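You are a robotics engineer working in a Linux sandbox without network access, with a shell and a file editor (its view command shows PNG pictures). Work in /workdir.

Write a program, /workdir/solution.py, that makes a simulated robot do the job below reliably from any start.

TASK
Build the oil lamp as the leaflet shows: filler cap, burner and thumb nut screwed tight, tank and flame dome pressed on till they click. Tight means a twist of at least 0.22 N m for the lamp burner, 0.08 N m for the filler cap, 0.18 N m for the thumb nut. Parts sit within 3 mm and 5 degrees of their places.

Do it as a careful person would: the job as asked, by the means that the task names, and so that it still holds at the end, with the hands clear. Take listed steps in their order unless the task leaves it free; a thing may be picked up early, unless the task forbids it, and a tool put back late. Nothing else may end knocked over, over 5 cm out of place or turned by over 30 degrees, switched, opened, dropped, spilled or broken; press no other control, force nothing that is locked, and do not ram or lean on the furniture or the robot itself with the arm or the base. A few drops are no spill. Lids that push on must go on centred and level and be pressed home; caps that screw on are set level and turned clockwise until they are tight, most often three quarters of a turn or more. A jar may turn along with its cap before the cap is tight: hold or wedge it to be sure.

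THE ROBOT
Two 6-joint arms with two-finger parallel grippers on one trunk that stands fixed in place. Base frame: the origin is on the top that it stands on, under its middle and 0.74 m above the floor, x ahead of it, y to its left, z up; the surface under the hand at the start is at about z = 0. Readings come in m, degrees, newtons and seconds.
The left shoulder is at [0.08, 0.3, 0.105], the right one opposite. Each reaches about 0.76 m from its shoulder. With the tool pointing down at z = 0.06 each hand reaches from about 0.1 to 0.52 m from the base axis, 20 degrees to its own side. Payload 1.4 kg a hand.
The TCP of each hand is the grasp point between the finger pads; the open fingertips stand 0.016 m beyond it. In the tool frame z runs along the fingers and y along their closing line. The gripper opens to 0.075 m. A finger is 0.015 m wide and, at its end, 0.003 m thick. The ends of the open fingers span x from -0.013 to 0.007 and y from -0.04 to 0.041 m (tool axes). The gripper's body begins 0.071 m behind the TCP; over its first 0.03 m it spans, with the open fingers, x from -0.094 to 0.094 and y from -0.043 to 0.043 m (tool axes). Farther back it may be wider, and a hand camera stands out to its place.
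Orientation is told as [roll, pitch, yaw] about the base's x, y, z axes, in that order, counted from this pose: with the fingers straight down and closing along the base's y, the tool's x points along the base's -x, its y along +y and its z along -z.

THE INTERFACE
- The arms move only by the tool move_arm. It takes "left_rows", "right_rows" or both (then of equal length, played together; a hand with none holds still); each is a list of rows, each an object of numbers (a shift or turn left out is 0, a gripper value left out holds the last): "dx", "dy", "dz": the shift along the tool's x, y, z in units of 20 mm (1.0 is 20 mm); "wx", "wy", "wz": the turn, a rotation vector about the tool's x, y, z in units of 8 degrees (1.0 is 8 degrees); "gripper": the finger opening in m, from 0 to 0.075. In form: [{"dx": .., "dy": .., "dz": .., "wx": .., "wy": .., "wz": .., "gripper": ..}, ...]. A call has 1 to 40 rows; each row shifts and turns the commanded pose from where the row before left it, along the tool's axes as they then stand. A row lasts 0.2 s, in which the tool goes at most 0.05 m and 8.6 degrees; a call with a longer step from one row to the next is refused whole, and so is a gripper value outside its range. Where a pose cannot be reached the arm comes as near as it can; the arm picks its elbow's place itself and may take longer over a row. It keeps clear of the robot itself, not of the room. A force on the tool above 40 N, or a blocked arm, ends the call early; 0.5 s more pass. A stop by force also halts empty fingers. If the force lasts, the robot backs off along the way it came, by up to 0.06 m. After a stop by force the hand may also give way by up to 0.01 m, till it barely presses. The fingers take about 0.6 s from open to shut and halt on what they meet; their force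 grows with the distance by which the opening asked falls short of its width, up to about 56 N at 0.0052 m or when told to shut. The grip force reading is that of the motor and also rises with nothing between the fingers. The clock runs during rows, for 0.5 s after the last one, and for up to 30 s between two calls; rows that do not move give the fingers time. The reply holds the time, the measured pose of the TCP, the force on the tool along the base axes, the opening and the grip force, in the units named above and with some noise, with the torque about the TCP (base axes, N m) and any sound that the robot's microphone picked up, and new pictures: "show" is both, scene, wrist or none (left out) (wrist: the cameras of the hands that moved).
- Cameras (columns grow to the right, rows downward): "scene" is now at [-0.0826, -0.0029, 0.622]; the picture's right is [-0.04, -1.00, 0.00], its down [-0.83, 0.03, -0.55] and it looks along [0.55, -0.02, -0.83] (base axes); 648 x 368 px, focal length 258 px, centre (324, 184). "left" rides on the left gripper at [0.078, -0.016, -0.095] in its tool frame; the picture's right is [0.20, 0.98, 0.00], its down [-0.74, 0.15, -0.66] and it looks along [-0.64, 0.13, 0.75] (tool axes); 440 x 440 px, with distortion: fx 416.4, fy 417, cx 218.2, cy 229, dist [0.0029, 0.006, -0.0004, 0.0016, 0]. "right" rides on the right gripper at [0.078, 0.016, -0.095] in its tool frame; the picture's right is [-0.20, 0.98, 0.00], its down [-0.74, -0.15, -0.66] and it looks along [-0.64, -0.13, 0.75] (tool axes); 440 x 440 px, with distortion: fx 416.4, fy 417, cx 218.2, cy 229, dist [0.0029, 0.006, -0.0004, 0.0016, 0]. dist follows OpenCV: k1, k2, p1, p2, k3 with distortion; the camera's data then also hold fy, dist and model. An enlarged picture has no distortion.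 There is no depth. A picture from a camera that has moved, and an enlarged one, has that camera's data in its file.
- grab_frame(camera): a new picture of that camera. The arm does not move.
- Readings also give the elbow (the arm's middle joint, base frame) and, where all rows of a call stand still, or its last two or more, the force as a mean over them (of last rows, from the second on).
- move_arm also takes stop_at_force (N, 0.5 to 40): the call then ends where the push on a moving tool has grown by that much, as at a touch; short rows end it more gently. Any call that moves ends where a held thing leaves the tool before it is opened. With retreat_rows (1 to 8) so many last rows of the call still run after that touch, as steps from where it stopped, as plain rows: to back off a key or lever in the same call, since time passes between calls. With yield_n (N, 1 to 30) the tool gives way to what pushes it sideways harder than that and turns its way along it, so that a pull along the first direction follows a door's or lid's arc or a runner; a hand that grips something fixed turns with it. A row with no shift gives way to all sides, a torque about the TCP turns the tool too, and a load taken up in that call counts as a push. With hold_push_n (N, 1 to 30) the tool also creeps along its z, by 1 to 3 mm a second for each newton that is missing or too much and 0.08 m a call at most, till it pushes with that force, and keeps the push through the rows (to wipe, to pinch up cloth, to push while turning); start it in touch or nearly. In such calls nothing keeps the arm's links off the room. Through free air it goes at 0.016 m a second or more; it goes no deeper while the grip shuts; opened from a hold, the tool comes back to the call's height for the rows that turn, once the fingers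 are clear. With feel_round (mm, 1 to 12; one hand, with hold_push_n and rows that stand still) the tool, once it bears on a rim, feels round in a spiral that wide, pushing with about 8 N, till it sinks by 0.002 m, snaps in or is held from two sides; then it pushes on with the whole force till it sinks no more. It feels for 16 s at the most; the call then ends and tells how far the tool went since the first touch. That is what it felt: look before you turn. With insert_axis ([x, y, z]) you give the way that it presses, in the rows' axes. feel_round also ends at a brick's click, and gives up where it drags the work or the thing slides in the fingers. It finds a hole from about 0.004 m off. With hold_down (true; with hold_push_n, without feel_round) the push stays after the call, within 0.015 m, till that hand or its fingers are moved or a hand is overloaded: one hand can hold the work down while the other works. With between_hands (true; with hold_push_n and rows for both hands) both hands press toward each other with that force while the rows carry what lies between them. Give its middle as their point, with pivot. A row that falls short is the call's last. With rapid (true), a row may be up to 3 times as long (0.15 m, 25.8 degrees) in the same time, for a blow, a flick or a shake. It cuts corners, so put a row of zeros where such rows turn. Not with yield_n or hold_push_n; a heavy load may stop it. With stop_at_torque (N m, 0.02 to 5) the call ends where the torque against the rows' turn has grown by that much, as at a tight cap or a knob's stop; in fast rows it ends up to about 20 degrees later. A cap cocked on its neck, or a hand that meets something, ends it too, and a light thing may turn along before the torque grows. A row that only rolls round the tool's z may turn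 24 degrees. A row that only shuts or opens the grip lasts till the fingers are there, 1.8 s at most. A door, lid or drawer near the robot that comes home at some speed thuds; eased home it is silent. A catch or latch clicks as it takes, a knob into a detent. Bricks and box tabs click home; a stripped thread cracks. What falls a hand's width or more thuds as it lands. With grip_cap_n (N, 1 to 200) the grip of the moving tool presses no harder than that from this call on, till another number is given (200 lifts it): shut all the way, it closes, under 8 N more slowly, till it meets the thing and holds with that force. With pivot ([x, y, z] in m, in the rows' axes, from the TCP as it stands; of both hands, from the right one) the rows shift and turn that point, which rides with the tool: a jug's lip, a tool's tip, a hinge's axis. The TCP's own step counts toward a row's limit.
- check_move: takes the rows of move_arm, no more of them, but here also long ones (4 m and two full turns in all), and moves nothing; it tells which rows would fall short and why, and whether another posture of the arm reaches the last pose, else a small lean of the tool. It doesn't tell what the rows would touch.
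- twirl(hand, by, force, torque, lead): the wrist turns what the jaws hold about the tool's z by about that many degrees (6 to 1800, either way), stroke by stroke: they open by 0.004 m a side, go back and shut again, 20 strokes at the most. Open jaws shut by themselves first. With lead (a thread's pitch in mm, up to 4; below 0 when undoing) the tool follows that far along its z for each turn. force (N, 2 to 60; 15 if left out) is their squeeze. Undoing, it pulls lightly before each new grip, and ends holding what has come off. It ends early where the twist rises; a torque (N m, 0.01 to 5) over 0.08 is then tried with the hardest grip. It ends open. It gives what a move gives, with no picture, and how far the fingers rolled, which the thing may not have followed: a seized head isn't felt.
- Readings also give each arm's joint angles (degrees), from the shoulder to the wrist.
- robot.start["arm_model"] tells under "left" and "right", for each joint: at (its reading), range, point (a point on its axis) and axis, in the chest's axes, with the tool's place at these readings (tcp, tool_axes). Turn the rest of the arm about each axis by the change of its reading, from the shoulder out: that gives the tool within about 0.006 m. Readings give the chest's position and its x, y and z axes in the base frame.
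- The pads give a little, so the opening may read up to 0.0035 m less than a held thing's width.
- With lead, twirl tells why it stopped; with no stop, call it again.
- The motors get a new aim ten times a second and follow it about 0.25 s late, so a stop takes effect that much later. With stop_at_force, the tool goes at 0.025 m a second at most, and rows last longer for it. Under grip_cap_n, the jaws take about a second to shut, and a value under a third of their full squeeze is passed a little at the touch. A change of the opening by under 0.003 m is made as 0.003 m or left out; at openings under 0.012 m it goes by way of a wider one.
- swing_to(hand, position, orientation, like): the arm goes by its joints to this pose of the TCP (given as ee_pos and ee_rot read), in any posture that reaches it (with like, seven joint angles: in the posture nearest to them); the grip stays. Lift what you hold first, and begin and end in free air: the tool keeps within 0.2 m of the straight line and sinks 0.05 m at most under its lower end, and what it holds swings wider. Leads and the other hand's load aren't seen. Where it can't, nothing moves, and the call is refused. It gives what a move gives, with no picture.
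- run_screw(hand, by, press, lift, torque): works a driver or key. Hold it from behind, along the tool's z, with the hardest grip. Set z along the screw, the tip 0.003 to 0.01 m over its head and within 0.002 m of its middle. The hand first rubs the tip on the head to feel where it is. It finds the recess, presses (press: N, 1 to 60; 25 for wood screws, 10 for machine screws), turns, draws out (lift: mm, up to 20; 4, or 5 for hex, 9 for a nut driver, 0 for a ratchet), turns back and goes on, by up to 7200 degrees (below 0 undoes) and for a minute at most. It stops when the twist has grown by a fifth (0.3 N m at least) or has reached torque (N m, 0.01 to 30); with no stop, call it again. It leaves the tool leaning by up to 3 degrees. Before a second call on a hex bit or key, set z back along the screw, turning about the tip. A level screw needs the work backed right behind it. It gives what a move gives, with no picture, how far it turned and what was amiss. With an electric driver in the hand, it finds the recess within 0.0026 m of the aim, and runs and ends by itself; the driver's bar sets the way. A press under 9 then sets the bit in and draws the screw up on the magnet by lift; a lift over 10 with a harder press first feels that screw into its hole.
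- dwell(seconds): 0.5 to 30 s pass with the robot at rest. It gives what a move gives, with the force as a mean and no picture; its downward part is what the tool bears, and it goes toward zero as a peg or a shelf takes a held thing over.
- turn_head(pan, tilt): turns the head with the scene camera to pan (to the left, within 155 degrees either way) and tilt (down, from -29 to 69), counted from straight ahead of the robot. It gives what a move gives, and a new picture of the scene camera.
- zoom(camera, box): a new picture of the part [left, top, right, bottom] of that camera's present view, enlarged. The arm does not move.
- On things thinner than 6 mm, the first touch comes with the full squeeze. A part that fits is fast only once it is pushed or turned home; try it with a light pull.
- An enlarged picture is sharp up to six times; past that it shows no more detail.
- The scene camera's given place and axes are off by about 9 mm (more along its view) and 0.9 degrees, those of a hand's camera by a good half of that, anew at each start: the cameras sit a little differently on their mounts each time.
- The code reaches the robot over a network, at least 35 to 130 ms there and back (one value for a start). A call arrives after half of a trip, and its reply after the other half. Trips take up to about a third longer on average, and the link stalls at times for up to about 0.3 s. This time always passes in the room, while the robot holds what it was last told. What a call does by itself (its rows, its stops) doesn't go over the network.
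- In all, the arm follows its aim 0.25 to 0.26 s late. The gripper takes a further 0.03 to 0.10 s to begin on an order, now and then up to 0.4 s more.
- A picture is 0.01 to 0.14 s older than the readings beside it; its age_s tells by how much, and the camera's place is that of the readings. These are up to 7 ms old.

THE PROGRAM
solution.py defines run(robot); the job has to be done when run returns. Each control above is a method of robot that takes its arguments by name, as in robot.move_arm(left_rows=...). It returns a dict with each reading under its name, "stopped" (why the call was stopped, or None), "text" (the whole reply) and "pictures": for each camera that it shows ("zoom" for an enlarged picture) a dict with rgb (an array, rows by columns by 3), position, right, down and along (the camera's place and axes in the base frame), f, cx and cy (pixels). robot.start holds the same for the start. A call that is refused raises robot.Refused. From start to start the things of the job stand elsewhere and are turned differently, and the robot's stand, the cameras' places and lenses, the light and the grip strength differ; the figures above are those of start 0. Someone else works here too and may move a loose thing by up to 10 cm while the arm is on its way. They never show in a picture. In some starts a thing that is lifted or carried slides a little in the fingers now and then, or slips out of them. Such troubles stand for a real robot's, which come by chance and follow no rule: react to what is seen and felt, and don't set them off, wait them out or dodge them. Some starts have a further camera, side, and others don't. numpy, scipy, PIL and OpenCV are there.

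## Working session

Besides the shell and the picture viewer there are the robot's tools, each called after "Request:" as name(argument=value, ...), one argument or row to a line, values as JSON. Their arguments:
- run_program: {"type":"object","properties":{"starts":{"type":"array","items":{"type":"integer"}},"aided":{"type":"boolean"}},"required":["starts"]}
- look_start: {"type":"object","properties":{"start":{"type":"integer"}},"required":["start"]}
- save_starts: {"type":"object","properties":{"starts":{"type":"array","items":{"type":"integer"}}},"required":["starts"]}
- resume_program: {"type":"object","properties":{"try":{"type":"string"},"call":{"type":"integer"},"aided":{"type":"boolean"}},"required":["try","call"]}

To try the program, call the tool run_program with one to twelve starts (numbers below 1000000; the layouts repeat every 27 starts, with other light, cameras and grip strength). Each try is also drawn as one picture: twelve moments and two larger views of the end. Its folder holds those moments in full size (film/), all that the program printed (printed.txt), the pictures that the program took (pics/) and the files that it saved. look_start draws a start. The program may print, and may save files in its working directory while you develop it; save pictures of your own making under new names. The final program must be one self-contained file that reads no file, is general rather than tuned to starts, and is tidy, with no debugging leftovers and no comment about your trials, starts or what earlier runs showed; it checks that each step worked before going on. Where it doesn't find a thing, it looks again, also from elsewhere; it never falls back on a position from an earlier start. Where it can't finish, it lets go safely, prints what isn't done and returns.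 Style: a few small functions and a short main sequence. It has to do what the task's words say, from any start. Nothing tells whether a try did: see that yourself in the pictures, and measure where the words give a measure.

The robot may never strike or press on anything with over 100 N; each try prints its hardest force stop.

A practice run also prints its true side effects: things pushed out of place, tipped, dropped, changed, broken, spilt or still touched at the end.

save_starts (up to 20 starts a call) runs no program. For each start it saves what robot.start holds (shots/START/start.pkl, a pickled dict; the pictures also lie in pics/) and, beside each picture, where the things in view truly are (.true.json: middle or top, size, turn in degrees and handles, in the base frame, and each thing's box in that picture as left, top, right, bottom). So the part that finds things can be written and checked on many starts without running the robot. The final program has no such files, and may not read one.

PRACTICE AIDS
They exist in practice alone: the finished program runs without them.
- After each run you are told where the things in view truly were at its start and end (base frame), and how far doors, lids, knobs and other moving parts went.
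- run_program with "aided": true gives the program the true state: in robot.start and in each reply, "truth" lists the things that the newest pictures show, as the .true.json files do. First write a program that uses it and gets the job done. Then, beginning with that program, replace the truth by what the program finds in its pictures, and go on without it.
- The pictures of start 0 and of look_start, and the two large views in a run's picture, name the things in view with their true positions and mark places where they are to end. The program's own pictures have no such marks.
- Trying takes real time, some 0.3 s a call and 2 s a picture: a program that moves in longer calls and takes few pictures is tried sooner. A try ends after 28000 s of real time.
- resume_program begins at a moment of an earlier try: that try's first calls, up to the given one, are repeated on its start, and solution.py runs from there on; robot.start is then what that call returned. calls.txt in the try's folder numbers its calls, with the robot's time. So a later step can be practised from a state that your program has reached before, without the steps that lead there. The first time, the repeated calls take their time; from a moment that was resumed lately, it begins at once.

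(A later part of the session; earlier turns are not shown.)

```bash
cd /workdir; cat > dev/tr.sh <<'EOF'
#!/bin/bash
# usage: tr.sh run from to  (line range), compact
sed -n "$2,$3p" /workdir/runs/$1/trace.txt | sed "s/{'grip_cap_n': /{c/; s/'stop_at_/'/; s/fingers [0-9.\/]*, //; s/  */ /g" | cut -c1-${4:-210}
EOF
chmod +x dev/tr.sh; wc -l runs/017_start0/trace.txt; dev/tr.sh 017_start0 20 150
```

```text
913 runs/017_start0/trace.txt
#94 t182 L n3 p [265.9 182. 38.4] F [ 1.3 -1.1 0.3] M [-0.02, 0.02, -0.03] g75.0/0 
 dq [-0.18, 0.11, -0.04, 0.01, 0.0, -0.0] err [-0.03, -0.03, 0.02, 0.01, -0.06, -0.1] [-1, -1, 1, -1, -1, -1]
#95 t184 L n1 {c200} p [266. 182. 38.5] F [ 0.9 -0.9 0.3] M [0.06, 0.15, 0.01] g57.8/56 
#96 t185 L n5 p [263.7 183. 57. ] F [ 0. -0.2 -2.1] M [-0.02, 0.0, 0.02] g57.8/56 
 dq [0.0, -1.43, -3.41, 4.84, -0.0, -0.01] err [0.06, 0.04, 0.37, 0.08, 0.06, -0.01] [-1, -1, -1, 1, -1, -1]
#97 t193 L n31 p [271.5 -29. 88.5] F [-1.4 2.6 -2.2] M [0.02, -0.01, 0.04] g57.8/56 
 dq [35.05, 30.58, -45.21, 15.0, -6.52, -84.03] err [-0.29, 0.43, -0.7, 0.52, 0.1, -0.02] [1, 1, -1, 1, -1, -1]
 #98 look L: tank 0.71/0.8, stand 0.91/2.1, burner 0.55/1.0 
#99 t202 R n37 p [ 125.9 -102.1 93.6] F [ 0.4 -0.2 1. ] M [-0.01, 0.02, 0.0] g61.9/0 
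 dq [86.95, -12.22, 71.29, 3.0, 29.01, 42.14] err [-0.6, 0.44, 0.44, -1.15, -0.02, -0.79] [1, 1, 1, -1, 1, -1]
 #100 look L: stand 0.91/0.1, tank 0.71/0.1, burner 0.56/0.1 
 #101 look R: stand 0.51/2.2, tank 0.72/0.6, rack 0.69/1.2, washer 0.44/1.2, collar 0.65/0.8 
 < watch rel [-4.1 2. 38.9] lean 0.7 yaw 0.5 sd [0.26, 0.22, 0.14]
#102 t204 L n3 p [268.2 -33.2 79.1] F [ 1.9 -2.4 -0.8] M [-0.02, 0.05, -0.04] g57.8/56 
 dq [0.71, -0.52, 2.79, -2.95, 0.18, 0.2] err [0.1, -0.07, 0.24, -0.56, 0.11, 0.1] [1, -1, 1, -1, 1, 1]
 #103 look L: stand 0.89/1.1, tank 0.71/0.3, burner 0.44/0.2 
 #104 look R: stand 0.50/0.4, tank 0.65/0.4, rack 0.60/0.5, washer 0.47/0.4, collar 0.66/0.3 
 < watch rel [ 0.8 0.8 28.3] lean 0.2 yaw -0.1 sd [0.25, 0.21, 0.14]
#105 t207 L n3 p [268.3 -32.4 80.6] F [ 1.8 -2.5 -1.3] M [0.03, 0.0, -0.03] g57.8/56 
 dq [-0.02, -0.47, 0.33, 0.01, 0.01, 0.0] err [-0.05, 0.16, -0.2, 0.04, -0.03, -0.07] [1, -1, 1, -1, 1, 1]
#106 t208 L n3 p [268.3 -31.9 81.2] F [ 1.8 -3. -1. ] M [0.01, 0.0, -0.01] g57.8/56 
 dq [0.04, -0.12, 0.15, 0.02, 0.01, 0.0] err [-0.05, -0.07, 0.01, -0.06, 0.05, -0.0] [1, -1, 1, -1, 1, 1]
#107 t209 L n3 p [267.8 -32.1 81. ] F [ 1.4 -2.4 -0.8] M [0.01, -0.02, -0.01] g57.8/56 
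 dq [0.08, 0.04, 0.04, 0.02, 0.01, 0.0] err [-0.03, 0.02, -0.1, 0.05, -0.06, 0.04] [1, -1, 1, -1, 1, 1]
 #108 look L: stand 0.95/0.3, tank 0.72/0.2, burner 0.47/0.1 
 #109 look R: stand 0.51/0.2, tank 0.69/0.2, rack 0.60/0.3, washer 0.54/0.2, collar 0.69/0.1 
 < watch rel [ 0. -0.3 30.2] lean 0.4 yaw -0.1 sd [0.25, 0.21, 0.13]
#110 t212 L n4 p [267.3 -31.7 69.9] F [ 0.3 0.2 -0.2] M [0.03, 0.04, -0.05] g57.8/56 
 dq [0.05, 0.76, 1.9, -2.27, 0.17, 0.17] err [0.04, -0.37, 0.06, 0.25, -0.05, -0.11] [1, 1, 1, -1, 1, 1]
 #111 look L: stand 0.96/0.4, tank 0.72/0.1, burner 0.39/0.5 
 #112 look R: stand 0.49/0.2, tank 0.69/0.2, rack 0.61/0.1, washer 0.50/0.3, collar 0.70/0.1 
 < watch rel [-0. -1. 19.5] lean 0.2 yaw 0.0 sd [0.26, 0.21, 0.14]
#113 t214 L n3 p [268.2 -31.5 66.4] F [-0.9 1.9 -1.3] M [0.01, 0.01, 0.02] g57.8/56 
 dq [-0.08, 0.59, -0.3, 0.02, 0.0, 0.0] err [-0.03, -0.15, 0.45, -0.33, 0.04, 0.06] [1, 1, -1, -1, 1, 1]
#114 t215 L n3 p [268.2 -32.4 66.2] F [-1.4 2.7 -1.8] M [0.0, 0.05, -0.03] g57.8/56 
 dq [0.05, -0.08, -0.11, 0.01, 0.0, 0.0] err [0.02, 0.26, -0.12, 0.04, -0.01, -0.04] [1, 1, -1, -1, 1, 1]
#115 t217 L n3 p [268.7 -32.6 67.2] F [ 0.1 -0.1 -1.5] M [0.0, 0.0, 0.0] g57.8/56 
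 dq [-0.02, -0.23, 0.07, 0.01, 0.0, 0.0] err [0.07, 0.12, -0.12, -0.04, 0.26, 0.07] [1, -1, -1, -1, 1, 1]
#116 t218 L n3 p [268.2 -31.8 66.9] F [ 1.4 -2.2 -0.8] M [0.02, 0.05, -0.01] g57.8/56 
 dq [0.06, -0.12, 0.15, 0.02, 0.0, 0.0] err [-0.04, 0.05, 0.04, 0.01, 0.02, 0.0] [1, -1, 1, -1, 1, 1]
#117 t219 L n3 p [268.4 -31.8 67. ] F [ 0.5 -0.6 -2. ] M [-0.01, 0.02, -0.04] g57.8/56 
 dq [0.05, -0.03, -0.06, 0.01, 0.0, 0.0] err [-0.08, 0.06, -0.0, 0.02, 0.0, 0.07] [1, -1, 1, -1, 1, 1]
 #118 look L: stand 0.93/0.6, tank 0.72/0.1, burner 0.43/0.1 
 #119 look R: stand 0.52/0.2, tank 0.74/0.3, rack 0.62/0.1, washer 0.50/0.2, collar 0.69/0.1 
 < watch rel [-0.8 0.1 16. ] lean 0.4 yaw -0.0 sd [0.27, 0.21, 0.14]
#120 t222 L n3 p [268. -33. 67.9] F [ 0.2 0.2 -1.7] M [-0.02, -0.01, -0.01] g57.8/56 
 dq [0.09, -0.14, -0.03, 0.01, 0.0, 0.0] err [0.05, 0.1, -0.12, -0.06, 0.05, 0.16] [1, -1, 1, -1, 1, 1]
#121 t223 L n3 p [268. -33.1 68. ] F [ 0.5 0. -1.9] M [-0.02, 0.02, -0.06] g57.8/56 
 dq [-0.04, -0.11, 0.14, 0.02, 0.0, 0.0] err [0.05, 0.12, -0.18, 0.02, -0.01, -0.09] [1, -1, 1, -1, 1, 1]
#122 t224 L n3 p [268. -33.1 68.2] F [ 0.7 -1.1 -1.7] M [-0.01, 0.03, -0.04] g57.8/56 
 dq [-0.05, -0.11, 0.15, 0.02, 0.0, 0.0] err [0.05, 0.1, -0.19, 0.03, -0.0, -0.0] [1, -1, 1, -1, 1, 1]
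#123 t225 L n3 p [267.9 -33.1 68.2] F [ 1. -1.9 -1.3] M [0.01, 0.04, -0.02] g57.8/55 
 dq [-0.05, -0.07, 0.15, 0.02, 0.0, 0.0] err [0.06, 0.06, -0.13, -0.02, -0.0, 0.01] [1, -1, 1, -1, 1, 1]
#124 t226 L n3 p [267.3 -31.5 67.7] F [ 1.8 -2.5 -0.6] M [0.01, 0.04, -0.02] g57.8/56 
 dq [-0.06, -0.06, 0.14, 0.02, 0.0, 0.0] err [0.03, -0.18, 0.34, -0.12, 0.02, 0.06] [1, -1, 1, -1, 1, 1]
 #125 look L: stand 0.96/0.3, tank 0.71/0.1, burner 0.45/0.2 
 #126 look R: stand 0.54/0.4, tank 0.72/0.3, rack 0.59/0.6, washer 0.50/0.4, collar 0.69/0.1 
 < watch rel [-0.7 -0.8 16.4] lean 0.4 yaw -0.0 sd [0.27, 0.21, 0.14]
#127 t229 L n3 p [267.2 -31.4 67.7] F [ 1.4 -2.5 -0.8] M [-0.01, 0.0, 0.02] g57.8/56 
 dq [0.01, 0.04, -0.19, 0.01, 0.0, 0.0] err [-0.0, -0.07, 0.24, -0.03, -0.0, 0.01] [1, -1, -1, -1, 1, 1]
#128 t230 L n3 p [267.5 -31.5 67.8] F [-0.1 0.2 -2.2] M [-0.03, 0.06, -0.01] g57.8/56 
 dq [0.0, 0.06, -0.22, 0.01, 0.0, 0.0] err [-0.03, -0.01, 0.12, 0.04, -0.01, -0.03] [1, -1, -1, -1, 1, 1]
#129 t231 L n3 p [268.7 -33.3 69.6] F [ 0.2 0.1 -1.6] M [0.02, -0.02, -0.01] g57.8/56 
 dq [0.03, 0.04, -0.17, 0.01, 0.0, 0.0] err [-0.09, 0.01, -0.33, 0.02, -0.07, -0.02] [1, -1, -1, -1, 1, 1]
#130 t233 L n3 p [268.3 -32.5 68.8] F [ 1. -2.1 -1.1] M [0.0, 0.04, -0.04] g57.8/56 
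 dq [0.05, 0.02, 0.29, 0.02, 0.0, 0.0] err [-0.05, -0.07, -0.02, -0.09, 0.02, -0.01] [1, -1, 1, -1, 1, 1]
#131 t234 L n3 p [268.3 -32.4 68.7] F [ 0.9 -1.9 -0.7] M [0.01, 0.04, -0.02] g57.8/56 
 dq [0.06, 0.02, 0.1, 0.02, 0.0, 0.0] err [-0.07, -0.04, -0.05, -0.05, -0.01, -0.01] [1, -1, 1, -1, 1, 1]
#132 t236 L n7 {'force': 8} p [268.2 -32.1 52.3] F [ 0.9 -0.5 3.5] M [0.16, 0.26, -0.03] g57.8/56 
 dq [-0.01, 0.65, 3.39, -4.01, 0.0, 0.01] err [0.05, -0.39, -0.02, 0.22, 0.11, -0.05] [1, 1, 1, -1, 1, 1]
 < push -1.5 8 rel [-0.4 0.4 1.2] lean 0.6 yaw -0.1 sd [0.44, 0.44, 0.33]
#133 t238 L n6 {'force': 30} p [268.3 -31.4 47.9] F [ 2.1 -3.7 22.6] M [0.53, 0.98, 0.0] g57.8/56 heard: snap
 dq [-0.0, 0.59, 2.16, -2.72, 0.0, 0.0] err [0.07, -0.92, -0.62, 1.11, 0.3, 0.08] [1, 1, 1, -1, 1, 1]
 < push -12 30 rel [-1.1 0.5 -3.2] lean 1.1 yaw -0.1 sd [0.49, 0.5, 0.37]
#134 t239 L n1 p [268.1 -32.6 49.8] F [ 2.4 -2.4 9.4] M [0.4, 0.95, -0.07] g57.8/56 
#135 t240 L n1 p [268.1 -32.8 50.3] F [1.1 0.9 2.5] M [0.22, 0.64, -0.1] g57.8/57 
> let_go left stand (real 264s)
#136 t241 L n1 {c200} p [268.4 -32.7 50.6] F [ 0.1 -0. 0.2] M [-0.02, -0.01, -0.04] g69.8/0 
#137 t243 L n6 p [267.6 -26.6 84.3] F [ 0.2 -0.3 -0.8] M [0.0, 0.03, 0.01] g69.8/0 
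 dq [-0.27, -1.57, -5.6, 7.22, -0.02, -0.23] err [0.0, 0.19, -0.04, 0.65, 0.12, -0.1] [-1, -1, -1, 1, 1, -1]
 #138 look L: stand 0.62/1.3, tank 0.71/1.9, burner 0.54/0.3, collar 0.73/0.4 
 #139 look R: stand 0.57/0.3, tank 0.63/0.5, rack 0.50/0.6, collar 0.65/0.2 
 < finish rel [-0.7 1.1 0.5] lean 0.0 yaw -0.1 sd [0.21, 0.21, 0.12]
== checkpoint tank call 139
> mount cap (real 269s)
> take cap right ((0, 0, 9), 0, 10, 0) (real 271s)
#140 t254 L n35 p [336.9 300. 519. ] F [-0.2 0.1 -0.7] M [0.01, 0.01, 0.01] g69.8/0 
 dq [-61.13, -51.92, -9.89, -24.85, 2.83, 51.88] err [-1.34, -1.34, 2.05, -0.76, -1.6, 0.51] [-1, -1, -1, -1, -1, 1]
#141 t255 R n1 {c200} p [ 126.5 -102.5 93. ] F [0.1 0.1 0.1] M [0.01, 0.02, 0.02] g46.9/0 
#142 t262 R n33 p [ 424.7 -155.8 84. ] F [-2.4 -0.8 -0.4] M [-0.07, 0.03, -0.05] g46.9/0 
 dq [-66.12, 63.1, -60.11, 16.39, -26.26, -20.42] err [-0.06, -0.29, -0.08, -0.15, -0.16, -0.09] [-1, 1, -1, -1, -1, -1]
 #143 look R: cap 0.80/2.6 
#144 t265 R n6 p [ 429.5 -155.9 52.2] F [-0. 0.1 0.8] M [0.0, 0.01, -0.04] g46.9/0 
 dq [-0.18, 2.37, 4.1, -5.58, 0.13, -0.17] err [-0.03, 0.05, -0.41, 0.04, -0.12, -0.2] [-1, 1, 1, -1, 1, -1]
 #145 look R: cap 0.81/1.2 
#146 t266 R n3 p [ 427.7 -157.9 37.9] F [-1.9 -0.4 -0.1] M [0.01, 0.05, -0.03] g46.9/0 
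 dq [-0.17, 0.74, 1.59, -1.91, 0.0, 0.0] err [-0.01, 0.27, 0.19, 0.11, 0.01, -0.01] [-1, 1, 1, -1, 1, -1]
#147 t267 R n3 p [ 431.2 -156.5 40.8] F [-1.8 -0.3 -0.4] M [0.05, 0.01, 0.01] g46.9/0 
 dq [0.02, -0.2, -0.3, -0.0, 0.0, 0.0] err [0.12, 0.29, -0.52, 0.09, 0.27, -0.01] [-1, -1, -1, -1, 1, -1]
#148 t268 R n3 p [ 430.2 -157.3 40.4] F [2. 0.8 0.4] M [0.03, 0.03, 0.0] g46.9/0 
 dq [-0.0, -0.24, 0.42, 0.01, 0.0, 0.0] err [-0.04, 0.1, -0.13, -0.03, 0.06, 0.07] [-1, -1, 1, -1, 1, -1]
#149 t270 R n4 {'force': 15} p [ 430.5 -157.1 22.9] F [0.2 0.4 0.9] M [0.0, 0.04, -0.03] g46.9/0 
 dq [-0.19, 1.34, 2.04, -3.49, -0.25, -0.14] err [0.13, -0.2, 0.32, 0.15, 0.07, 0.09] [-1, 1, 1, -1, -1, -1]
#150 t272 R n3 p [ 433.3 -157.4 20.6] F [-2.6 -0.4 -0.4] M [-0.05, -0.01, -0.01] g46.9/0 
 dq [-0.12, 0.7, -0.63, 0.01, 0.0, 0.0] err [-0.1, 0.04, 0.04, -0.1, -0.17, -0.22] [-1, 1, -1, -1, -1, -1]
#151 t273 R n1 {c30} p [ 434.3 -157.3 20.6] F [-1.1 -0.4 1. ] M [-0.05, 0.02, -0.02] g23.6/28 
#152 t275 R n5 p [ 433.2 -159. 38.2] F [ 0.2 0.1 -1.1] M [-0.05, -0.05, -0.01] g23.6/27 
 dq [0.0, -1.06, -3.05, 4.08, 0.01, 0.0] err [-0.28, 0.08, 0.46, -0.19, -0.26, -0.06] [-1, -1, -1, 1, -1, -1]
#153 t282 R n29 p [250. -68.5 115.4] F [ 0.3 -0.3 0.4] M [-0.01, 0.05, 0.03] g23.6/27 
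 dq [29.08, -24.76, 15.27, 10.51, 2.98, 16.63] err [0.11, -0.16, -0.19, -0.05, 0.39, -0.16] [1, 1, 1, -1, 1, 1]
 #154 look R: cap 0.78/1.1, stand 0.94/1.7, tank 0.74/0.8 
#155 t288 L n26 p [155.1 66.2 121.8] F [ 0.6 -0.6 1. ] M [0.07, -0.01, -0.03] g69.8/0 
 dq [73.38, -16.83, 74.17, -16.64, 8.52, 5.38] err [-1.41, 0.17, -0.84, 0.46, -0.71, -0.61] [1, -1, 1, -1, 1, 1]
 #156 look R: tank 0.74/0.1, cap 0.79/0.2, stand 0.61/0.7 
 #157 look L: tank 0.68/2.4, cap 0.88/0.3, dome 0.72/1.9, chimney 0.59/1.9 
 < watch rel [ 1. 0.7 34.5] lean 1.8 yaw 125.4 sd [0.17, 0.24, 0.09]
#158 t290 R n3 p [250. -68.2 105.9] F [0.1 0.8 0.6] M [-0.07, 0.03, 0.0] g23.6/28 
 dq [-0.93, -0.07, 2.29, -2.57, -1.87, -0.6] err [-0.14, -0.03, 0.01, 0.06, -0.16, 0.15] [-1, 1, 1, -1, -1, -1]
 #159 look R: tank 0.73/0.7, cap 0.75/0.1, stand 0.69/0.2 
 #160 look L: tank 0.71/0.2, cap 0.85/0.9, dome 0.73/0.1, chimney 0.62/0.3 
 < watch rel [ 0.2 -0.6 24.1] lean 0.3 yaw 124.8 sd [0.16, 0.22, 0.09]
#161 t292 R n3 p [250.3 -68. 105.5] F [-0.9 -0.9 -0.8] M [-0.06, 0.0, 0.0] g23.6/27 
 dq [-0.09, -0.12, -0.06, 0.01, 0.0, -0.0] err [0.08, 0.2, 0.07, -0.09, -0.01, -0.02] [-1, 1, 1, -1, -1, -1]
#162 t294 R n3 p [250.8 -68. 106.1] F [-0.4 -0.3 -1.3] M [0.01, -0.01, 0.0] g23.6/27 
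 dq [-0.08, -0.28, 0.02, 0.01, 0.01, -0.0] err [0.0, 0.21, -0.08, -0.03, -0.03, -0.09] [-1, -1, 1, -1, -1, -1]
#163 t295 R n3 p [250.6 -67.8 106.5] F [ 0.8 0.9 -0.6] M [-0.03, -0.02, -0.02] g23.6/28 
 dq [-0.01, -0.22, 0.09, 0.01, 0.01, -0.0] err [0.1, 0.15, -0.1, 0.0, 0.07, 0.08] [-1, -1, 1, -1, -1, -1]
#164 t296 R n3 p [250.7 -67.7 107.1] F [ 0.5 0.8 -0.4] M [0.01, 0.03, -0.05] g23.6/27 
 dq [-0.06, -0.14, 0.09, 0.01, 0.01, -0.0] err [0.05, 0.04, -0.11, -0.03, -0.02, -0.02] [-1, -1, 1, -1, -1, -1]
#165 t297 R n3 p [250.7 -68.5 107.6] F [1.3 1.5 0.3] M [-0.03, -0.03, -0.04] g23.6/27 
 dq [-0.06, -0.05, 0.12, 0.01, 0.01, -0.0] err [-0.04, -0.09, -0.09, 0.08, -0.02, -0.1] [-1, -1, 1, -1, -1, -1]
```

```bash
cd /workdir; grep -v "^     dq\| look " runs/017_start0/trace.txt | awk '/^#1[7-9][0-9]|^#2[0-3][0-9]/{p=1} p' | sed "s/{'grip_cap_n': /{c/; s/'stop_at_/'/; s/  */ /g; s/ sd \[.*//" | grep -v " n3 p" | head -48 | cut -c1-200; grep -c "^#" runs/017_start0/trace.txt; grep "heard\|stopped\|Trouble" runs/017_start0/trace.txt | cut -c1-250
```

```text
 < watch rel [ 0.3 0.3 12.2] lean 0.1 yaw 124.2
#177 t308 R n6 {'force': 8} p [250.1 -68.4 86.1] F [-2. -1.2 -1. ] M [-0.19, 0.0, -0.01] g23.7/28 stopped in row 5: 
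 < push -1.5 8 rel [ 0.3 -0.1 4.5] lean 0.2 yaw 124.3
#178 t314 L n25 p [341.8 293.1 523.4] F [-0. 0.1 -0.9] M [-0.03, -0.04, -0.02] g69.8/0 
#179 t320 R n21 {'torque': 0.13} p [250.5 -69.5 86.1] F [ 0.6 1.1 -3.1] M [-0.03, 0.06, 0.05] g23.6/27 
 < stroke -75 1.0 rel [ 0.7 -1.4 4.5] lean 0.1 yaw 49.0
#180 t320 R n1 p [249.8 -69. 86.3] F [ 1.6 0. -5.1] M [-0.02, 0.29, 0.07] g23.6/27 
#181 t322 R n1 {c200} p [248.8 -70.5 86.7] F [ 0.2 -0.8 -2.5] M [-0.01, -0.06, 0.0] g34.7/0 
#182 t326 R n20 p [247.4 -70.7 86.5] F [-1.2 -1.7 -0.7] M [-0.01, -0.03, -0.02] g34.7/0 
 < stroke 120 rel [ 0.5 -2.2 4.7] lean 0.3 yaw 48.5
#183 t328 R n1 {c30} p [247.1 -70.6 86.8] F [0. 0.1 0.5] M [-0.08, -0.01, -0.03] g23.6/27 
#184 t336 R n31 {'torque': 0.13} p [249.3 -67.7 86.3] F [-0.6 -0.6 -4.4] M [0.01, 0.18, 0.07] g23.6/28 
 < stroke -115 1.0 rel [-0.4 -1.1 4. ] lean 0.9 yaw -66.7
#185 t337 R n1 p [249.2 -67.5 86.5] F [-0.3 -1.2 -6.2] M [0.04, 0.05, 0.05] g23.6/27 
#186 t338 R n1 {c200} p [247.6 -69.8 87.5] F [-0.1 -0.9 -2. ] M [0.02, 0.01, -0.02] g34.7/0 
#187 t343 R n20 p [250.2 -72.1 88.1] F [-1.5 -1.5 -0.8] M [-0.04, -0.02, -0.01] g34.7/0 
 < stroke 120 rel [-0.5 -1.3 4.2] lean 0.9 yaw -66.8
#188 t344 R n1 {c30} p [248.4 -71.3 88.2] F [-1.4 -1.2 0.1] M [-0.02, -0.03, -0.02] g23.6/27 
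#189 t353 R n33 {'torque': 0.13} p [249.1 -67.4 88. ] F [-0.2 0.8 -5.3] M [0.02, 0.01, 0.07] g23.6/27 
 < stroke -120 1.0 rel [-0.3 0.2 3.9] lean 1.8 yaw 173.2
#190 t353 R n1 p [249.1 -67.4 88.1] F [-0.2 -1.2 -7.6] M [0.1, 0.09, 0.06] g23.6/27 
#191 t355 R n1 {c200} p [247.6 -69. 89.4] F [-0.2 -1.1 -4.1] M [0.02, 0.0, -0.04] g34.5/0 
#192 t360 R n20 p [250.3 -72.8 89.8] F [-1.1 -1.4 -0.4] M [0.0, -0.03, -0.06] g34.5/0 
 < stroke 120 rel [-0.2 0.3 4. ] lean 2.1 yaw 173.0
#193 t361 R n1 {c30} p [247.6 -71.5 89.9] F [-0.3 0.1 0.2] M [0.03, 0.01, -0.04] g23.4/27 
#194 t368 R n33 {'torque': 0.13} p [249. -66.7 90.3] F [ 1.9 1.8 -1.1] M [0.06, -0.07, 0.04] g23.4/27 
 < stroke -120 1.0 rel [ 1.3 -0.3 4.3] lean 2.7 yaw 52.8
#195 t369 R n1 p [248.7 -66.9 90.5] F [ -0.5 -0.5 -10. ] M [0.1, 0.05, 0.09] g23.4/26 
#196 t370 R n1 {c200} p [247.2 -67.7 92.3] F [-0.1 -0.8 -2.6] M [0.02, -0.01, 0.02] g34.3/0 
#197 t375 R n20 p [245.7 -74.5 93.9] F [-1.2 -2. -0.7] M [0.04, 0.0, 0.02] g34.3/0 
 < stroke 120 rel [ 1.7 -0.5 4.5] lean 3.0 yaw 52.8
#198 t377 R n1 {c30} p [243.7 -74.1 94. ] F [-0.2 -0.3 0.2] M [-0.03, 0.05, -0.05] g0.0/43 
#199 t384 R n33 {'torque': 0.13} p [247.5 -65.4 95.7] F [ 0.8 0.6 -0.2] M [0.06, 0.03, 0.02] g0.0/43 
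 < stroke -120 1.0 rel [ 3.7 -0.6 6.4] lean 3.7 yaw -67.6
#200 t385 R n1 p [246.6 -66.7 97.7] F [ 0.3 -0.6 -1.3] M [0.06, 0.03, 0.04] g0.0/43 
#201 t386 R n1 {c200} p [246.8 -67.6 98.9] F [-0.3 -0.9 -1. ] M [0.01, 0.03, -0.02] g34.9/0 
#202 t390 R n20 p [241.9 -77.3 101.6] F [-0.3 -0.4 -0. ] M [-0.02, -0.04, -0.02] g34.9/0 
 < stroke 120 rel [ 5.4 -0.8 8.5] lean 4.2 yaw -67.6
#203 t392 R n1 {c30} p [241.8 -77.2 101.6] F [ 0.2 0.2 -0. ] M [0.02, -0.02, -0.02] g0.0/28 
#204 t399 R n31 {'torque': 0.13} p [245.4 -68.1 104.5] F [-0.7 -0.9 -0.3] M [0.03, 0.0, 0.01] g0.0/28 
 < stroke -115 1.0 rel [ 7.6 0. 11.8] lean 5.0 yaw 177.1
#205 t400 R n1 p [245.4 -68.9 108.6] F [ 0. -1.7 -1.1] M [-0.01, 0.0, 0.03] g0.0/28 
#206 t401 R n1 {c200} p [244.7 -69.5 108.4] F [0.6 0.2 0.1] M [0.02, -0.01, 0.03] g34.9/0 
#207 t406 R n20 p [242.3 -83.1 112. ] F [-0.9 -1.5 -0.9] M [-0.04, -0.02, -0.02] g34.9/0 
 < stroke 120 rel [ 8.4 0.3 15.9] lean 5.2 yaw 176.9
#208 t408 R n1 {c30} p [242.3 -83. 112.1] F [-0.3 -0.7 -0.4] M [0.01, -0.02, -0.05] g0.0/7 
#209 t415 R n33 {'torque': 0.13} p [242.5 -69.9 115.1] F [ 0.1 -0.1 -0.2] M [0.05, -0.03, 0.03] g0.0/6 
 < stroke -120 1.0 rel [11.3 1.2 20. ] lean 6.1 yaw 56.8
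470
#133 t238  L n6 {'stop_at_force': 30} p [268.3 -31.4  47.9] F [ 2.1 -3.7 22.6] M [0.53, 0.98, 0.0] g57.8/56 heard: snap
#177 t308  R n6 {'stop_at_force': 8} p [250.1 -68.4  86.1] F [-2.  -1.2 -1. ] M [-0.19, 0.0, -0.01] g23.7/28 stopped in row 5: 
    raise Trouble(f"the {part.name} does not get tight")
a_geometry.Trouble: the cap does not get tight
```

```bash
cd /workdir; grep -A1 " n20 p\| n3[0-9] {'stop_at_t" <(sed 's/  */ /g' runs/017_start0/trace.txt) | grep dq | head -12 | cut -c1-140; ls dev/d*.py; sed -n 1,36p dev/d4.py | cut -c1-220
```

```text
 dq [1.8, 3.24, -3.36, -11.49, -11.53, -118.28] err [0.14, 0.18, -0.19, 0.72, 0.46, 0.67] [1, 1, -1, 1, -1, -1]
 dq [-1.89, -3.31, 3.69, 9.55, 11.08, 113.1] err [0.2, 0.39, -0.52, 0.34, 0.5, 0.48] [1, -1, 1, 1, 1, 1]
 dq [1.88, 3.22, -3.34, -11.01, -11.4, -118.28] err [0.08, 0.33, -0.54, 1.05, 0.5, 0.63] [1, 1, -1, 1, -1, -1]
 dq [-1.87, -3.82, 4.26, 8.92, 11.19, 118.18] err [0.25, 0.46, -0.69, 0.68, 0.8, 0.26] [1, -1, 1, 1, 1, 1]
 dq [1.64, 3.48, -3.61, -10.51, -10.7, -118.72] err [0.17, 0.44, -0.59, 0.93, 0.27, 0.74] [1, 1, -1, 1, -1, -1]
 dq [-2.11, -3.93, 4.35, 8.27, 10.92, 118.07] err [0.35, 0.15, -0.48, 0.94, 0.43, 0.57] [1, -1, 1, 1, 1, 1]
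 dq [1.67, 3.71, -3.82, -9.46, -10.72, -118.71] err [0.34, 0.21, -0.57, 1.1, 0.63, 0.98] [1, 1, -1, 1, -1, -1]
 dq [-2.07, -3.86, 4.24, 7.49, 10.14, 118.18] err [0.17, 0.19, -0.86, 1.42, 0.34, 0.66] [1, -1, 1, 1, 1, 1]
 dq [2.23, 3.71, -3.74, -8.53, -9.8, -118.21] err [0.06, 0.09, -0.65, 1.03, 0.34, 0.63] [1, 1, -1, 1, -1, -1]
 dq [-2.51, -3.61, 3.86, 7.27, 9.02, 112.86] err [0.05, 0.28, -1.28, 1.74, 0.44, 0.26] [1, -1, 1, 1, 1, 1]
 dq [2.5, 3.61, -3.57, -7.8, -9.64, -117.93] err [-0.16, 0.13, -0.78, 1.35, 0.18, 0.33] [1, 1, -1, 1, -1, -1]
 dq [-2.2, -3.96, 4.21, 6.66, 8.74, 118.18] err [0.01, 0.28, -1.42, 2.0, 0.43, 0.48] [1, -1, 1, 1, 1, 1]
dev/d1.py
dev/d2.py
dev/d3.py
dev/d4.py
dev/dims.py
dev/drv.py
from dims import *
out=[]
def hsetup(run,tag,name,mesh,Tf,sig=doubt(.7,1,10,8)):
    L=log(run);d=[e for e in L if e['tag']==tag][0];t={t['name']:t for e in L[:2] for t in e['truth']}[name];p=list(d['pictures'].values())[0]
    w=World();cam=w.add(Thing('cam'));w.put(cam,camera_pose(p),doubt());th=w.add(Thing(name,mesh));w.put(th,Tf(t),sig)
    return w,Picture(cam,p),th,p['rgb']
flat=lambda t:shift(*t['centre'][:2])@turn(2,t['yaw'])
def rack(x0,x1,W,H,r,zs,xp,a,z1,b,z2,xa,xb,t,l,zr,yp):
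    return Mesh(box((x0,x1),(-W,W),(0,H),1.5),lathe([(5.5,5),(r,5),(r,zs),(5.5,zs)],sides=20),lathe([(0,5),(a,5),(a,z1),(b,z1),(b,z2),(0,z2)],(xp,yp,0),4),*[box((x-t,x+t),(-l,l),(5,zr)) for x in(xa,xb)])
p=dict(x0=-121,x1=112,W=42.5,H=8,r=13,zs=38,xp=-78,a=7,z1=72,b=4,z2=102,xa=50,xb=90,t=2,l=18,zr=18,yp=28);m=rack(**p)
V=[hsetup('013_start%d'%s,z,'lamp wick',m,flat) for s,z in((7,'z3'),(12,'z4'),(2,'z1'),(9,'z3'),(10,'z3'))]
V+=[setup('005_start0',t,'lamp wick',m,shift(.405,.295)@turn(2,-90),doubt(.5,.5,3,3)) for t in('wick22','wick45','washer45','refl22')]+[setup('005_start13','refl50_120','lamp wick',m,shift(.405,.195)@turn(2,-90),doubt(2,
p,ims=measure(rack,p,V,['H','t','xa','xb'],psig=3,widths=(8,8,6,6,4,3,2,2,1.5,1,1));out+=[ims[i] for i in(0,2,5,7,8,9)]

D=pickle.load(open('cal5.pkl','rb'))
ZS=[-62,-44,-25,-6,10,16]
def fing(gap,**p):
    sec=[(p['z%d'%i],p['b%d'%i],p['f%d'%i],gap/2+p['i%d'%i],gap/2+p['o%d'%i]) for i in range(5)]
    one=loft(sec);two=loft([(z,b,f,-o,-i) for z,b,f,i,o in sec]);return Mesh(one,two)
p={}
for i,(z,b,f,ii,o) in enumerate([(-62,-70,6,2,24),(-48,-60,6,1.5,22),(-8,-27,5,.3,6),(10,-13,4,0,3.5),(16,-8,3,0,2.5)]): p.update({'z%d'%i:z,'b%d'%i:b,'f%d'%i:f,'i%d'%i:ii,'o%d'%i:o})
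V=[]
for run in D:
    for h in SIDE:
        mount=[r['mount'] for r in D[run] if r['hand']==h and 'mount' in r][0]
        for e in log(run):
            if e['tag'] in('fing75','fing50','fing25'):
                q=e['pictures'][h];K=np.array([[q['f'],0,q['cx']],[0,q['fy'],q['cy']],[0,0,1]]);K2=K.copy();K2[1,1]=q['f']
                rgb=cv2.undistort(np.asarray(q['rgb']).astype(np.uint8),K,np.array(q['dist']),None,K2)
                w=World();cam=w.add(Thing('cam'));w.put(cam,kin.CAM[h]@lib0.se3(mount),doubt());gap=e[h+'_finger_gap']*1e3
                th=w.add(Thing('f',fing(gap,**p)));th.make=lambda gap=gap,**p:fing(gap,**p);w.put(th,np.eye(4),doubt(.1,.1,.3,.3))
                V.append((w,Picture(cam,dict(q,rgb=rgb)),th,rgb))
p,ims=measure(lambda **p:fing(50,**p),p,V,['z0','z4'],psig=2,init=False,widths=(10,10,8,8,6,6,4,4,3,2,2,1.5,1,1))
print(np.array([v[0].x[-6:] for v in V[::3]])*[57,57,57,1e3,1e3,1e3])
out=[out[0],out[5]]+ims[1:12:3]
sheet(out,cols=3,scale=.5)
```

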